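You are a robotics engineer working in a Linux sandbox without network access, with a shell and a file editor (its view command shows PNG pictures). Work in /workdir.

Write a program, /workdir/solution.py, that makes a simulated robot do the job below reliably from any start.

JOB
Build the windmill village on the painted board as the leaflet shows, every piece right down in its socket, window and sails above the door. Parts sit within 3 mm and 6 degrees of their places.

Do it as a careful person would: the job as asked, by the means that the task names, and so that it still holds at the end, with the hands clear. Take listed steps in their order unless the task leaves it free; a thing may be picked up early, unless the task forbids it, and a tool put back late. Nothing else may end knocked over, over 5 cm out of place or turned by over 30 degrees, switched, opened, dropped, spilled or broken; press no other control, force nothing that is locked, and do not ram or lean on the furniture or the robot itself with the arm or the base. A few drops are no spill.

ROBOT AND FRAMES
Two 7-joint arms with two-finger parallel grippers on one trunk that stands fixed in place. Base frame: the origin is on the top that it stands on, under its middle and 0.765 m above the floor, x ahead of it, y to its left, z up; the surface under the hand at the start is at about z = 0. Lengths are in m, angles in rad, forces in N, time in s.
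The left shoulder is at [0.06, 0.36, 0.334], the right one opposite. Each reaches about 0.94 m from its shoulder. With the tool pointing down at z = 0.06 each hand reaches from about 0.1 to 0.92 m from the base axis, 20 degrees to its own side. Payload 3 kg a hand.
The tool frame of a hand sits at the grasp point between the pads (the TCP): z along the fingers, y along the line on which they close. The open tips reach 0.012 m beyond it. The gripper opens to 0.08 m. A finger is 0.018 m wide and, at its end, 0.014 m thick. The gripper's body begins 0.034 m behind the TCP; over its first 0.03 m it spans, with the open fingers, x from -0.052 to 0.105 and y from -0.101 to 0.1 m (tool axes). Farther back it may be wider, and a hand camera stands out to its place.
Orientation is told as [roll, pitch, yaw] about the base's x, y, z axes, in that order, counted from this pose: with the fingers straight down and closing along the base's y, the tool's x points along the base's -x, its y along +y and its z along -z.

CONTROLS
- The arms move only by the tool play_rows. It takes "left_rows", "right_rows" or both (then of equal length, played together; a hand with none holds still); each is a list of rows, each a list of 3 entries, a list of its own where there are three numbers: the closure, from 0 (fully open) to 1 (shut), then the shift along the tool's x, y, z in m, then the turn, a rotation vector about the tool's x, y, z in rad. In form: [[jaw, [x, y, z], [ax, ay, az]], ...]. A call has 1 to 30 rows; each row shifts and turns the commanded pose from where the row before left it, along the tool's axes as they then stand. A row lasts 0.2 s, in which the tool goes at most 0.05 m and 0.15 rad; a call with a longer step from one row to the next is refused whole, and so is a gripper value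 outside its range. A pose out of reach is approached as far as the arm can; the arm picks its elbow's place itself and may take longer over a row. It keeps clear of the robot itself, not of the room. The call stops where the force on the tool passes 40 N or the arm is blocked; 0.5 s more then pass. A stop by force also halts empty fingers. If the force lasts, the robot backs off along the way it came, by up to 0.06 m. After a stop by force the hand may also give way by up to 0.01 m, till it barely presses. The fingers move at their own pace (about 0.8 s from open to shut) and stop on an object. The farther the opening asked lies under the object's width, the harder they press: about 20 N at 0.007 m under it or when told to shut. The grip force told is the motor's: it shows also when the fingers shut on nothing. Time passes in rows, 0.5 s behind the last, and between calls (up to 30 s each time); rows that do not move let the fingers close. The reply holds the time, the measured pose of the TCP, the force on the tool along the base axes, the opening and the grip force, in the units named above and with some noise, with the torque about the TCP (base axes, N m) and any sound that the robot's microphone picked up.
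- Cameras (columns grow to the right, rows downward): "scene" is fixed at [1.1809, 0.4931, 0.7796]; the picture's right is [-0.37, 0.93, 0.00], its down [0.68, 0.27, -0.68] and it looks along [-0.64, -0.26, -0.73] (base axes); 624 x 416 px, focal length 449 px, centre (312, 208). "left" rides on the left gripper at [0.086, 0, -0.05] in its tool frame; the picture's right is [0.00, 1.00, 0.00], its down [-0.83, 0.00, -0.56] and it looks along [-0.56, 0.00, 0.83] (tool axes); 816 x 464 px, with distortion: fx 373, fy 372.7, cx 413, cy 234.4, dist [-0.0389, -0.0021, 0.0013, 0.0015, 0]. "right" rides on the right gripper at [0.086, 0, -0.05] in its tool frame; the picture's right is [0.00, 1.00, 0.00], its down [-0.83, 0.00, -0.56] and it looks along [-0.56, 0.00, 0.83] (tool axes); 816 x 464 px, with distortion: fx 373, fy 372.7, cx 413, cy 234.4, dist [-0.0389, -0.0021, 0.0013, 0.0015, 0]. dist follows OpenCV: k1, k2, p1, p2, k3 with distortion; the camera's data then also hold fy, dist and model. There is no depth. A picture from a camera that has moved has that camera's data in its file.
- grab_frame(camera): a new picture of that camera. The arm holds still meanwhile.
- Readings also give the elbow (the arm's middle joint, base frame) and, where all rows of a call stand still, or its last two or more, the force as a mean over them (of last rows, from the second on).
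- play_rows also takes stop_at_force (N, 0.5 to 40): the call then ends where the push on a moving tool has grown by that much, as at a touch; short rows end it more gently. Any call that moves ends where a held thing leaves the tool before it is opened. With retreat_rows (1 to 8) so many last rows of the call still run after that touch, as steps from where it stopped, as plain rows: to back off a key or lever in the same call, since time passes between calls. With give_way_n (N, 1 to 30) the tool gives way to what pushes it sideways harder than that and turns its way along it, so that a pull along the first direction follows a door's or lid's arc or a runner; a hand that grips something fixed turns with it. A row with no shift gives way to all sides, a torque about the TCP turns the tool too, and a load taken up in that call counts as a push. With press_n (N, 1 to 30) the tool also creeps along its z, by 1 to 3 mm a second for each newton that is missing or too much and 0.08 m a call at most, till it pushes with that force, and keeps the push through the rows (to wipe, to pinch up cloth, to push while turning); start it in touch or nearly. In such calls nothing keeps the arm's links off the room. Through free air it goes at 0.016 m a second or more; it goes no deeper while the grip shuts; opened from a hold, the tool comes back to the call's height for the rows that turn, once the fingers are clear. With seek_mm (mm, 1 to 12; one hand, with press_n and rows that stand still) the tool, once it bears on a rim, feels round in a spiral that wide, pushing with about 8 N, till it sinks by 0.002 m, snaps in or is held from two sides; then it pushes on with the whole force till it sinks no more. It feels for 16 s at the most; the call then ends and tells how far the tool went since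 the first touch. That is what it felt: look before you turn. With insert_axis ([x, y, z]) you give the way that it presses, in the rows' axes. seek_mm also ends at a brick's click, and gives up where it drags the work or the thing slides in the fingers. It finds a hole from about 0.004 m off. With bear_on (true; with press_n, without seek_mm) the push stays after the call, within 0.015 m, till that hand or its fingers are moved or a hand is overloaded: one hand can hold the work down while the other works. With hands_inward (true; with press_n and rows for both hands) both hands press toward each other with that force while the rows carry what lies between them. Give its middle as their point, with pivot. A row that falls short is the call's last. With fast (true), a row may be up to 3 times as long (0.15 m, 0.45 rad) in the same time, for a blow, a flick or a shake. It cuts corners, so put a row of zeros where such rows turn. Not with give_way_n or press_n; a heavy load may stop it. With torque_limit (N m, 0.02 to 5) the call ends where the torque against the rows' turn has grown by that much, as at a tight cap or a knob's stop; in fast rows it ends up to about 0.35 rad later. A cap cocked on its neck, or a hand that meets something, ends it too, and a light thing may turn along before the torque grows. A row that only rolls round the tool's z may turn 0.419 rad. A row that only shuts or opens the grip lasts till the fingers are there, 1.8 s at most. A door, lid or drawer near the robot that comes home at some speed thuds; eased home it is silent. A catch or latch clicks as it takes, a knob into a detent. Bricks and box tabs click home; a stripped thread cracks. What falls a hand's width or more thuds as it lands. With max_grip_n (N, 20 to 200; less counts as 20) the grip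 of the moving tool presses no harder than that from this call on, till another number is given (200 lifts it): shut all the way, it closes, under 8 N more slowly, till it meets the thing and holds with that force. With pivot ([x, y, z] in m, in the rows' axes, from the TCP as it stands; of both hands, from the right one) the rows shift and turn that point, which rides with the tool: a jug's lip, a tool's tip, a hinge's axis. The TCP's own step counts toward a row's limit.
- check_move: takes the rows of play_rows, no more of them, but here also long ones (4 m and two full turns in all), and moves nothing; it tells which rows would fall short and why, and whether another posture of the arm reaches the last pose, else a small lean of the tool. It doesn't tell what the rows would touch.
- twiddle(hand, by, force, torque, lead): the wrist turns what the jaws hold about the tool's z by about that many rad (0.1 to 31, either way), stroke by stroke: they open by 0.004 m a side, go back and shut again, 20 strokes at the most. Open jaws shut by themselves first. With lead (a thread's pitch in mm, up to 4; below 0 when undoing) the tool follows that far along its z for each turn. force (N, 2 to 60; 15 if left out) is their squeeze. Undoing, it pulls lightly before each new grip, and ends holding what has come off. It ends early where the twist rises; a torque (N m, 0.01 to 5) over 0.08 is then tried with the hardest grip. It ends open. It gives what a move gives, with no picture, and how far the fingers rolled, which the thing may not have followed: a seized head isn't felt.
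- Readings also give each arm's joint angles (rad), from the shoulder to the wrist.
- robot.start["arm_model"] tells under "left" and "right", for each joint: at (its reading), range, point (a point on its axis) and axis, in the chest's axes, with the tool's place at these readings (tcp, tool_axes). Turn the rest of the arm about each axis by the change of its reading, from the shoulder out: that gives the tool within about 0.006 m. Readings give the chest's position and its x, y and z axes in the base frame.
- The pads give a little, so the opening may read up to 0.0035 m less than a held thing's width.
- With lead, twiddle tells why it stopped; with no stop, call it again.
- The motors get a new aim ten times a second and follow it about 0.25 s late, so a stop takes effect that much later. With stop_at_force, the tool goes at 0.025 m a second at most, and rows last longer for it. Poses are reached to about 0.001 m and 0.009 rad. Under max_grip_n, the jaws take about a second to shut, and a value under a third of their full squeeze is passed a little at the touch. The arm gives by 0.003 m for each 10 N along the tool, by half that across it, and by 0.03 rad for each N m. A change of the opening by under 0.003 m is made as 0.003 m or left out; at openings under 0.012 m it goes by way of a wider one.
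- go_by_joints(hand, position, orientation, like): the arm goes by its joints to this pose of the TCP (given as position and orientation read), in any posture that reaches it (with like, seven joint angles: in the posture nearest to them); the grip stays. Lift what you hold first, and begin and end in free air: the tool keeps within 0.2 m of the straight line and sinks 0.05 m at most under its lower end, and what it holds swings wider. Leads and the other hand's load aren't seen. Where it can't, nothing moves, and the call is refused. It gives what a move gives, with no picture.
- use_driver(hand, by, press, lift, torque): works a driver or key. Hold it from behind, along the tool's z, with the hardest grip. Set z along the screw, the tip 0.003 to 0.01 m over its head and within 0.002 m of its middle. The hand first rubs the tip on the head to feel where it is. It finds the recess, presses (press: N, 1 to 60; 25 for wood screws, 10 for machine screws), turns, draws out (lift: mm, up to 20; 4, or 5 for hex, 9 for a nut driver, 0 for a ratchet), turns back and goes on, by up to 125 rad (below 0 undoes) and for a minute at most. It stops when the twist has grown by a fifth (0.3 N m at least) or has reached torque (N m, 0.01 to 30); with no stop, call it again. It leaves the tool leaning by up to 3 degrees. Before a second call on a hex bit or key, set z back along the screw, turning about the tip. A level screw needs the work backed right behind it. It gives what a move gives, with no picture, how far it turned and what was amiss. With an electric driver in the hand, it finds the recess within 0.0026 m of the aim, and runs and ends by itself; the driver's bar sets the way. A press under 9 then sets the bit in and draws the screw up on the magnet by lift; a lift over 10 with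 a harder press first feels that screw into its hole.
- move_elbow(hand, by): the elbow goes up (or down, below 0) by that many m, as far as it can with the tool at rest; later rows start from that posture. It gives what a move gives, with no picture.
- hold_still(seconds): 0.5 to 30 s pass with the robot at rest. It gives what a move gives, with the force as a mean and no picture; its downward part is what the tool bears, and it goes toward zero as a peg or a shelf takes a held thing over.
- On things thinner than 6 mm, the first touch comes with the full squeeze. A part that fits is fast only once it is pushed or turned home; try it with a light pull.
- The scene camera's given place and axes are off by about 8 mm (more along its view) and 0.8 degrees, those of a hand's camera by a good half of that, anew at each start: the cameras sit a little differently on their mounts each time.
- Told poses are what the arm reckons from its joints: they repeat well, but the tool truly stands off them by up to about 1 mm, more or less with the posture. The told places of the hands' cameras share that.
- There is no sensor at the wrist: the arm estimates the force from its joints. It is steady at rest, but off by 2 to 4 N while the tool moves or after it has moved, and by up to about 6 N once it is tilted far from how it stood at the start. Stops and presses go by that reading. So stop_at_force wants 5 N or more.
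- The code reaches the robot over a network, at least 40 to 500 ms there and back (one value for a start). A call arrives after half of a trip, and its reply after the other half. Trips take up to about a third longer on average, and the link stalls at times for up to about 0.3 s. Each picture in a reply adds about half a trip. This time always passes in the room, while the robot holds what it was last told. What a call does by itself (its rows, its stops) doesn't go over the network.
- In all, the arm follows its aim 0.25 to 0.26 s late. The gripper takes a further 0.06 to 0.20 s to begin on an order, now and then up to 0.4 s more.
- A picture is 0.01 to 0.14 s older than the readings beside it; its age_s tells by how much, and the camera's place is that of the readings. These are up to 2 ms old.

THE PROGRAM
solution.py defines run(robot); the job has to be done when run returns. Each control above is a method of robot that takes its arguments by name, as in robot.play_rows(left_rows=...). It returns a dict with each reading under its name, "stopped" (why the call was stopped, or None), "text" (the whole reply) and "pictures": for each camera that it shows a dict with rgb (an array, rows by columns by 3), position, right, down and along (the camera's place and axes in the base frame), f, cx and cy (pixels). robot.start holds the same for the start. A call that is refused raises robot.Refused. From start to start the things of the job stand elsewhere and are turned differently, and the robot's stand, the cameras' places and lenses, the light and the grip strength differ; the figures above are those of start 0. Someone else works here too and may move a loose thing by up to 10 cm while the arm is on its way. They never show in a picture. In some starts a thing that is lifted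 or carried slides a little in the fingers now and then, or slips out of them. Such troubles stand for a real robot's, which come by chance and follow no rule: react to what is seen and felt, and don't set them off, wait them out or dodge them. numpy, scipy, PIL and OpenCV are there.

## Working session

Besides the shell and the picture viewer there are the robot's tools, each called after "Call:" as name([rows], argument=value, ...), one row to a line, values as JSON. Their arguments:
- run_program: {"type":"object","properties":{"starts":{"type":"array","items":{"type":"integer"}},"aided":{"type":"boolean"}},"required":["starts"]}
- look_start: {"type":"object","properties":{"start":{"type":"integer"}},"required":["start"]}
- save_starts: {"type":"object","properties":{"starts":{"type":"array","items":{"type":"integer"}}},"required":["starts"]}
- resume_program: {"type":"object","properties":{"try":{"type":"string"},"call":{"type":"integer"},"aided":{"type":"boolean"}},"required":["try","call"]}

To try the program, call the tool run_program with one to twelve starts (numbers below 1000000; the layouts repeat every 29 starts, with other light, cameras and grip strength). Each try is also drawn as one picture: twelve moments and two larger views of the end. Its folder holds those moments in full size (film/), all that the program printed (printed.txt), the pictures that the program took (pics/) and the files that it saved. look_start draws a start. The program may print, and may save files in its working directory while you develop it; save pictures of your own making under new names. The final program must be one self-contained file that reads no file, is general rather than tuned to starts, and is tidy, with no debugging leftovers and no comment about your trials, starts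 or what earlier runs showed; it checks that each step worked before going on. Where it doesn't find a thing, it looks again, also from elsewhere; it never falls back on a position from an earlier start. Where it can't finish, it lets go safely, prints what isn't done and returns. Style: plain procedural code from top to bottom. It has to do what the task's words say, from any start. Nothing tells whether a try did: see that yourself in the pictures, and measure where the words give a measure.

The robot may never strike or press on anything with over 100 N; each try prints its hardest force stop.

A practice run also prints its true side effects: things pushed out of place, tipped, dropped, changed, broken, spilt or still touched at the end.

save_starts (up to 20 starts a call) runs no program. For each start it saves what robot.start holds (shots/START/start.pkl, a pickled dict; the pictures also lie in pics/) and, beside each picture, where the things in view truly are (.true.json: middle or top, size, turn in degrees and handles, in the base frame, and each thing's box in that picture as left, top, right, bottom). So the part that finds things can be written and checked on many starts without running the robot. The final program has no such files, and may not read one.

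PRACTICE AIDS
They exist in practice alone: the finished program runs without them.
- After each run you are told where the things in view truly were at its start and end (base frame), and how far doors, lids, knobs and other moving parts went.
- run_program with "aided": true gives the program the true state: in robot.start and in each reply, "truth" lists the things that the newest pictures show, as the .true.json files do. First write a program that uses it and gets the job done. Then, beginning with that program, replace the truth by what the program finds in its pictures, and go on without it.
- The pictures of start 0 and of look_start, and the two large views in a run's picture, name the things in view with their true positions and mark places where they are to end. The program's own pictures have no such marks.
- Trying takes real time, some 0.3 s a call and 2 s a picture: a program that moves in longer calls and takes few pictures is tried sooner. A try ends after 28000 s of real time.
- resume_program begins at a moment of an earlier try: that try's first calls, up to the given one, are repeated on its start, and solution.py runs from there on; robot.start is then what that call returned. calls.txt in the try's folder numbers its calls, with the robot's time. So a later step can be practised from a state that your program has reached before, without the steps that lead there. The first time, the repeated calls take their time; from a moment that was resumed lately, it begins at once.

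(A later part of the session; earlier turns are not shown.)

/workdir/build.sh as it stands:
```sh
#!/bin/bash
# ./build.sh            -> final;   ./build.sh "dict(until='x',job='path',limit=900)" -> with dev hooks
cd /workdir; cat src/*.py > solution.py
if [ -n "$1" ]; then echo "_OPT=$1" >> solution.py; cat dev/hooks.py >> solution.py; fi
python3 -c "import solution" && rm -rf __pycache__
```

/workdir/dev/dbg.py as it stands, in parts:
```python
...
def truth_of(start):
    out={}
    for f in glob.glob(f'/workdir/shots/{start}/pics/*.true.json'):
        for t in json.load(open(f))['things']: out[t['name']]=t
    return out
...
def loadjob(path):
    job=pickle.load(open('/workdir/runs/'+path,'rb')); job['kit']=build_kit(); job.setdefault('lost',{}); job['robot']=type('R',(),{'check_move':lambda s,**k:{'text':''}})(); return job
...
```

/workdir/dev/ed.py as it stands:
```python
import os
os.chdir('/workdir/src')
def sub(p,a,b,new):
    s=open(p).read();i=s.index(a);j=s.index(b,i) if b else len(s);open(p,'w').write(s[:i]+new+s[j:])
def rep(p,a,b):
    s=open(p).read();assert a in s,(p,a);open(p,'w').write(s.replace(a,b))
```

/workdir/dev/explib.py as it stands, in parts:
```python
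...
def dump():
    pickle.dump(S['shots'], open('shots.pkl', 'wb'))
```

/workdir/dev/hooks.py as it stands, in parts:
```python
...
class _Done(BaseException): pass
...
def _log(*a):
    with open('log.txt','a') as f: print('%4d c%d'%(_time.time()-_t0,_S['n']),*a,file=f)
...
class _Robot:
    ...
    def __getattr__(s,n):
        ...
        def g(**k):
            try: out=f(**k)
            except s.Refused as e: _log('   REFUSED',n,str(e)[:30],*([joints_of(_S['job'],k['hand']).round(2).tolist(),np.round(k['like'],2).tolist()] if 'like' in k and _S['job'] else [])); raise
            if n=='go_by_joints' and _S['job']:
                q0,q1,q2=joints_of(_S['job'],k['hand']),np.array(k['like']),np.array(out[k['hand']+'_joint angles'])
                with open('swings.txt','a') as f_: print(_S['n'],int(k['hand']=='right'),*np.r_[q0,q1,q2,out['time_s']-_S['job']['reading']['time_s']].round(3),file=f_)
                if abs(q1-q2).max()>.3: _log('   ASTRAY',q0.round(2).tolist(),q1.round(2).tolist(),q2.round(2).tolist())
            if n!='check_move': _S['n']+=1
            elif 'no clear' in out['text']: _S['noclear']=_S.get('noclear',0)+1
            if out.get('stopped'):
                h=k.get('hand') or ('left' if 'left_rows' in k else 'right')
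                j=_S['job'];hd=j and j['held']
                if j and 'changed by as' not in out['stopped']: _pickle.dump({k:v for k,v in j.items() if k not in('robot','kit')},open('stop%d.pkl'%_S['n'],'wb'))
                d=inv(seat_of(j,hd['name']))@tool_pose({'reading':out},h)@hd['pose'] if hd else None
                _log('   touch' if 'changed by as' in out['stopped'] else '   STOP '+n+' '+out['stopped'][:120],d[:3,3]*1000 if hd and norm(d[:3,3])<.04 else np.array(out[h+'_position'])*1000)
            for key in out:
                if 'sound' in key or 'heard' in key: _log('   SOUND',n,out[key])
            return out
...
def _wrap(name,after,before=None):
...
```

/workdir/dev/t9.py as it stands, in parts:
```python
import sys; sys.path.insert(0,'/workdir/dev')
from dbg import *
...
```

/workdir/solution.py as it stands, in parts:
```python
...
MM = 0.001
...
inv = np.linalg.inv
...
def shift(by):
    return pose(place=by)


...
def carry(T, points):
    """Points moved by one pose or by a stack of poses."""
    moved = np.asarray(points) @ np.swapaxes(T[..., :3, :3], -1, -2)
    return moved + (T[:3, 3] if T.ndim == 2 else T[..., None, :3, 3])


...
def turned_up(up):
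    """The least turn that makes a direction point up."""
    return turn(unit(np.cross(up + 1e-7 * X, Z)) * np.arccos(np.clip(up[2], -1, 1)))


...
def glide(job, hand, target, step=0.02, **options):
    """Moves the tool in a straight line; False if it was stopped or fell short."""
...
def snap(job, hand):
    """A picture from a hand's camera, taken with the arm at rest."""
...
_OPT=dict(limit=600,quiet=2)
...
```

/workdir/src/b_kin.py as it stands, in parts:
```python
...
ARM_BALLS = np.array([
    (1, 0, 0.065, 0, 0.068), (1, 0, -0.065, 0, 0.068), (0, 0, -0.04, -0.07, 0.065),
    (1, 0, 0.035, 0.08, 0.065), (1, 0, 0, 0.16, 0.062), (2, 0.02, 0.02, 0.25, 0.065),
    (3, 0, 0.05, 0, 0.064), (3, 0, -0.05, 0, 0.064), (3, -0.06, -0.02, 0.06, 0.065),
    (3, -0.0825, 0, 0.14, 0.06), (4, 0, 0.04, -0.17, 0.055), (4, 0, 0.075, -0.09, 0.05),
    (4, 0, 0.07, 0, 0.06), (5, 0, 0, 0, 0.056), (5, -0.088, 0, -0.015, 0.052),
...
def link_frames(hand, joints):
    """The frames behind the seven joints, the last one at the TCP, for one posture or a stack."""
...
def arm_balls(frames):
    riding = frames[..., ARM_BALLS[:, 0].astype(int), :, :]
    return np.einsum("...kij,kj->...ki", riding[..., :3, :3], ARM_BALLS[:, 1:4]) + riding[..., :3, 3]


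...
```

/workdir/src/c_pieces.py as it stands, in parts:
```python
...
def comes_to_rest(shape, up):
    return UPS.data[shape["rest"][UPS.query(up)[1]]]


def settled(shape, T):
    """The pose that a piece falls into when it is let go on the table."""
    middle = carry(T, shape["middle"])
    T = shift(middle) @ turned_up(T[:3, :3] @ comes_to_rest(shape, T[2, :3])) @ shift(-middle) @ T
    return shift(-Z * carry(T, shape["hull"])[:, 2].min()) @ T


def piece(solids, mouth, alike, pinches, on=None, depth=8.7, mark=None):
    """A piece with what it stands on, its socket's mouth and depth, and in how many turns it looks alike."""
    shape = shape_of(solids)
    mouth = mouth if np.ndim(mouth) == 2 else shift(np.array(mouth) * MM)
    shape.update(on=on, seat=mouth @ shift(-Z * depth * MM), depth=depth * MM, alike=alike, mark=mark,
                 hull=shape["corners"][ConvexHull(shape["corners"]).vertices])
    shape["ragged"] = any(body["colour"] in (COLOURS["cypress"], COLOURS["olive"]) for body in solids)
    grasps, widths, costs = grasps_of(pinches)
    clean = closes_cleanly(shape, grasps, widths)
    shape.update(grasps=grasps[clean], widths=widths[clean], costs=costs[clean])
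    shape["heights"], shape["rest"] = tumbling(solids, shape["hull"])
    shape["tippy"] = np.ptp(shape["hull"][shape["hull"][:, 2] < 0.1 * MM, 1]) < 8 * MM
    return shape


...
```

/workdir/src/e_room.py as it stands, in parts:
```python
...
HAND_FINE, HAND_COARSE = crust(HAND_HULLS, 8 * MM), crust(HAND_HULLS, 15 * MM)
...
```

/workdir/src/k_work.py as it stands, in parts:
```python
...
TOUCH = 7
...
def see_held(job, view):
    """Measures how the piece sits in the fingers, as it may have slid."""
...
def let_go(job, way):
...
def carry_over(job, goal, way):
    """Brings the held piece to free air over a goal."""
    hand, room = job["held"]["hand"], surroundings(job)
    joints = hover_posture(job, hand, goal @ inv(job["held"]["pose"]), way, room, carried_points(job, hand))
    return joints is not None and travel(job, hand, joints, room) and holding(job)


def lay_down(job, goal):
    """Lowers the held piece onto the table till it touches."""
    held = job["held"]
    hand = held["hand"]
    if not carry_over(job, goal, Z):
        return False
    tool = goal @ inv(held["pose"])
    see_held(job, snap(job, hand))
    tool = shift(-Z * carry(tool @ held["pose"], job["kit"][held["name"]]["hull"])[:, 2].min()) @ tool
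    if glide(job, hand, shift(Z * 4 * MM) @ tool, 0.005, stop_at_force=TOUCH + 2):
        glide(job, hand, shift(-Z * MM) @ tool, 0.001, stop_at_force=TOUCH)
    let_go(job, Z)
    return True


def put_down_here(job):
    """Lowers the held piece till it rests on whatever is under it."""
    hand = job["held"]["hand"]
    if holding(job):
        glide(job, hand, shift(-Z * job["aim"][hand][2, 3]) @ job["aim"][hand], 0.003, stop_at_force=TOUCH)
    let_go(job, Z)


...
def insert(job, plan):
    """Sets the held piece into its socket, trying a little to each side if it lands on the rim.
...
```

```bash
cd /workdir && cat > /tmp/e.py <<'E'
import sys; sys.path.insert(0,'/workdir/dev')
from ed import *
sub('c_pieces.py','def settled','def piece(','''def settled(shape, T):
    """The pose that a piece falls into when it is let go on level ground."""
    middle = carry(T, shape["middle"])
    fallen = shift(middle) @ turned_up(T[:3, :3] @ comes_to_rest(shape, T[2, :3])) @ shift(-middle) @ T
    return shift(Z * (carry(T, shape["hull"])[:, 2].min() - carry(fallen, shape["hull"])[:, 2].min())) @ fallen


''')
sub('k_work.py','def lay_down','def put_down_here','''def lay_down(job, goal):
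    """Lowers the held piece onto the table till it touches."""
    held = job["held"]
    hand, name = held["hand"], held["name"]
    if not carry_over(job, goal, Z):
        return False
    tool = goal @ inv(held["pose"])
    see_held(job, snap(job, hand))
    tool = shift(-Z * carry(tool @ held["pose"], job["kit"][name]["hull"])[:, 2].min()) @ tool
    if glide(job, hand, shift(Z * 4 * MM) @ tool, 0.005, stop_at_force=TOUCH + 2):
        glide(job, hand, shift(-Z * MM) @ tool, 0.001, stop_at_force=TOUCH)
    let_go(job, Z)
    if name in job["poses"]:
        job["poses"][name] = settled(job["kit"][name], job["poses"][name])
    return True


''')
E
python3 /tmp/e.py; ./build.sh "dict(limit=600,quiet=2)"; python3 -c "
import ast;ast.parse(open('/workdir/solution.py').read())"
```

```text
(no output)
```

Call:
run_program(starts=[32,33,34,49])

```text
start 32: the program ran to its end; ended at 2674 s after 1822 calls; force stops 0; side effects: none; picture: runs/021_start32/film.png
truly, at the start (base frame, m): painted village board middle [0.549, 0.183, 0.01], turned 180.0 degrees; mill tower foot middle [0.631, 0.403, 0.03], turned -59.0 degrees; mill tower top middle [0.875, 0.41, 0.033], turned 126.0 degrees; well roof middle [0.879, 0.269, 0.039], turned -69.0 degrees; mill roof middle [0.772, 0.375, 0.034], turned -145.0 degrees; sail cross middle [0.317, 0.326, 0.03], turned 179.0 degrees; tall cypress middle [0.35, 0.208, 0.071], turned 179.0 degrees; stone well middle [0.749, 0.298, 0.024], turned 56.0 degrees; stone bridge middle [0.213, 0.363, 0.024], turned 101.0 degrees; little olive tree middle [0.22, 0.127, 0.034], turned -176.0 degrees; clay donkey middle [0.34, 0.437, 0.037], turned 164.0 degrees; short cypress middle [0.811, 0.294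, 0.02], turned -43.0 degrees; windmill leaflet middle [0.553, -0.073, 0.133], turned -180.0 degrees; flower bunch middle [0.926, -0.019, 0.254], turned 90.0 degrees; flower jug middle [0.946, -0.001, 0.101], turned 40.0 degrees; village piece tray middle [0.282, 0.319, 0.014], turned 179.0 degrees
truly, at the end (base frame, m): painted village board middle [0.549, 0.183, 0.01], turned -180.0 degrees; mill tower foot middle [0.595, 0.148, 0.04], turned -180.0 degrees; mill tower top middle [0.595, 0.143, 0.087], turned 179.0 degrees; well roof middle [0.632, 0.231, 0.046], turned 0.0 degrees; mill roof middle [0.595, 0.146, 0.13], turned 179.0 degrees; sail cross middle [0.595, 0.177, 0.133], turned 100.0 degrees; tall cypress middle [0.527, 0.115, 0.073], turned 13.0 degrees; stone well middle [0.633, 0.232, 0.026], turned 68.0 degrees; stone bridge middle [0.491, 0.227, 0.026], turned 180.0 degrees; little olive tree middle [0.454, 0.133, 0.044], turned -153.0 degrees; clay donkey middle [0.53, 0.404, 0.029], turned 60.0 degrees; short cypress middle [0.652, 0.117, 0.053], turned -36.0 degrees
Not done: donkey

start 33: the program ran to its end; ended at 1864 s after 1248 calls; force stops 0; side effects: none; picture: runs/021_start33/film.png
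truly, at the start (base frame, m): painted village board middle [0.549, 0.183, 0.01], turned -180.0 degrees; mill tower foot middle [0.636, 0.407, 0.03], turned -141.0 degrees; mill tower top middle [0.873, 0.356, 0.033], turned -61.0 degrees; well roof middle [0.833, 0.188, 0.027], turned 13.0 degrees; mill roof middle [0.748, 0.291, 0.034], turned -90.0 degrees; sail cross middle [0.301, 0.331, 0.03], turned 177.0 degrees; tall cypress middle [0.33, 0.212, 0.071], turned 177.0 degrees; stone well middle [0.838, 0.274, 0.024], turned 140.0 degrees; stone bridge middle [0.191, 0.308, 0.024], turned 55.0 degrees; little olive tree middle [0.272, 0.203, 0.042], turned -167.0 degrees; clay donkey middle [0.327, 0.441, 0.037], turned 162.0 degrees; short cypress middle [0.752, 0.415, 0.02], turned 63.0 degrees; windmill leaflet middle [0.547, -0.082, 0.133], turned -172.0 degrees; flower bunch middle [0.926, -0.019, 0.254], turned 90.0 degrees; village piece tray middle [0.266, 0.325, 0.014], turned 177.0 degrees; flower jug middle [0.946, -0.001, 0.101], turned 40.0 degrees
truly, at the end (base frame, m): painted village board middle [0.549, 0.183, 0.01], turned -180.0 degrees; mill tower foot middle [0.594, 0.148, 0.04], turned -180.0 degrees; mill tower top middle [0.595, 0.142, 0.087], turned 180.0 degrees; well roof middle [0.631, 0.231, 0.046], turned 0.0 degrees; mill roof middle [0.595, 0.145, 0.13], turned 178.0 degrees; sail cross middle [0.597, 0.176, 0.133], turned 94.0 degrees; tall cypress middle [0.527, 0.115, 0.073], turned 67.0 degrees; stone well middle [0.632, 0.231, 0.026], turned 91.0 degrees; stone bridge middle [0.491, 0.228, 0.026], turned 180.0 degrees; little olive tree middle [0.454, 0.133, 0.044], turned 96.0 degrees; clay donkey middle [0.557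, 0.233, 0.039], turned -180.0 degrees; short cypress middle [0.652, 0.118, 0.053], turned -34.0 degrees
The village is built.

start 34: the program ran to its end; ended at 2079 s after 1447 calls; force stops 0; side effects: none; picture: runs/021_start34/film.png
truly, at the start (base frame, m): painted village board middle [0.549, 0.183, 0.01], turned 180.0 degrees; mill tower foot middle [0.756, 0.404, 0.038], turned -146.0 degrees; mill tower top middle [0.874, 0.43, 0.033], turned -137.0 degrees; well roof middle [0.641, 0.359, 0.036], turned -112.0 degrees; mill roof middle [0.732, 0.276, 0.034], turned 157.0 degrees; sail cross middle [0.317, 0.326, 0.03], turned 179.0 degrees; tall cypress middle [0.35, 0.208, 0.071], turned 179.0 degrees; stone well middle [0.839, 0.298, 0.024], turned 84.0 degrees; stone bridge middle [0.154, 0.431, 0.02], turned 172.0 degrees; little olive tree middle [0.281, 0.164, 0.034], turned -54.0 degrees; clay donkey middle [0.214, 0.311, 0.037], turned -80.0 degrees; short cypress middle [0.838, 0.186, 0.02], turned 41.0 degrees; village piece tray middle [0.282, 0.319, 0.014], turned 179.0 degrees; windmill leaflet middle [0.549, -0.063, 0.133], turned -176.0 degrees; flower bunch middle [0.926, -0.019, 0.254], turned 90.0 degrees
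truly, at the end (base frame, m): painted village board middle [0.549, 0.183, 0.01], turned 180.0 degrees; mill tower foot middle [0.594, 0.148, 0.04], turned 180.0 degrees; mill tower top middle [0.594, 0.142, 0.087], turned 179.0 degrees; well roof middle [0.632, 0.231, 0.046], turned 0.0 degrees; mill roof middle [0.594, 0.145, 0.13], turned 180.0 degrees; sail cross middle [0.594, 0.178, 0.133], turned 85.0 degrees; tall cypress middle [0.527, 0.115, 0.073], turned 32.0 degrees; stone well middle [0.633, 0.231, 0.026], turned 35.0 degrees; stone bridge middle [0.154, 0.431, 0.02], turned 172.0 degrees; little olive tree middle [0.454, 0.133, 0.044], turned -52.0 degrees; clay donkey middle [0.557, 0.234, 0.039], turned -180.0 degrees; short cypress middle [0.652, 0.117, 0.053], turned -41.0 degrees
Not done: stone bridge

start 49: the program ran to its end; ended at 8573 s after 5447 calls; force stops 7, the hardest at 100 N; side effects: flower jug tipped; stock bunch tipped; mill hood on the floor; flower jug was pushed out of place; stock bunch was pushed out of place; napkin basket was pushed out of place; picture: runs/021_start49/film.png
truly, at the start (base frame, m): painted village board middle [0.583, -0.149, 0.01], turned 90.0 degrees; mill tower foot middle [0.813, -0.46, 0.038], turned 127.0 degrees; mill tower top middle [0.819, -0.23, 0.025], turned -60.0 degrees; well roof middle [0.625, -0.379, 0.046], turned 90.0 degrees; mill roof middle [0.712, -0.37, 0.034], turned 150.0 degrees; sail cross middle [0.69, 0.167, 0.03], turned -96.0 degrees; tall cypress middle [0.608, 0.05, 0.071], turned 89.0 degrees; stone well middle [0.715, -0.473, 0.024], turned 90.0 degrees; stone bridge middle [0.83, 0.161, 0.024], turned 104.0 degrees; little olive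 tree middle [0.527, 0.097, 0.034], turned 109.0 degrees; clay donkey middle [0.796, 0.053, 0.037], turned 173.0 degrees; short cypress middle [0.661, -0.446, 0.02], turned -167.0 degrees; flower bunch middle [0.381, -0.526, 0.254], turned 0.0 degrees; windmill leaflet middle [0.338, -0.142, 0.133], turned 84.0 degrees; flower jug middle [0.399, -0.546, 0.101], turned -50.0 degrees; village piece tray middle [0.719, 0.118, 0.014], turned 89.0 degrees
truly, at the end (base frame, m): painted village board middle [0.577, -0.152, 0.01], turned 93.0 degrees; mill tower foot middle [0.546, -0.187, 0.043], turned 104.0 degrees; mill tower top middle [0.561, -0.117, 0.046], turned -31.0 degrees; mill roof middle [0.575, 0.007, 0.057], turned 136.0 degrees; sail cross middle [0.576, 0.001, 0.027], turned -79.0 degrees; tall cypress middle [0.509, -0.134, 0.073], turned 145.0 degrees; stone well middle [0.63, -0.232, 0.026], turned -12.0 degrees; stone bridge middle [0.62, -0.093, 0.026], turned -87.0 degrees; little olive tree middle [0.522, -0.06, 0.044], turned 9.0 degrees; clay donkey middle [0.784, -0.112, 0.029], turned -61.0 degrees; short cypress middle [0.415, 0.26, 0.012], turned 133.0 degrees; teapot lid middle [0.215, -0.84, 0.146], turned 0.0 degrees; flower jug middle [0.32, -0.619, 0.057], turned -44.0 degrees
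Not done: tower foot, tower top, mill roof, short cypress, sail cross, well roof, donkey
```

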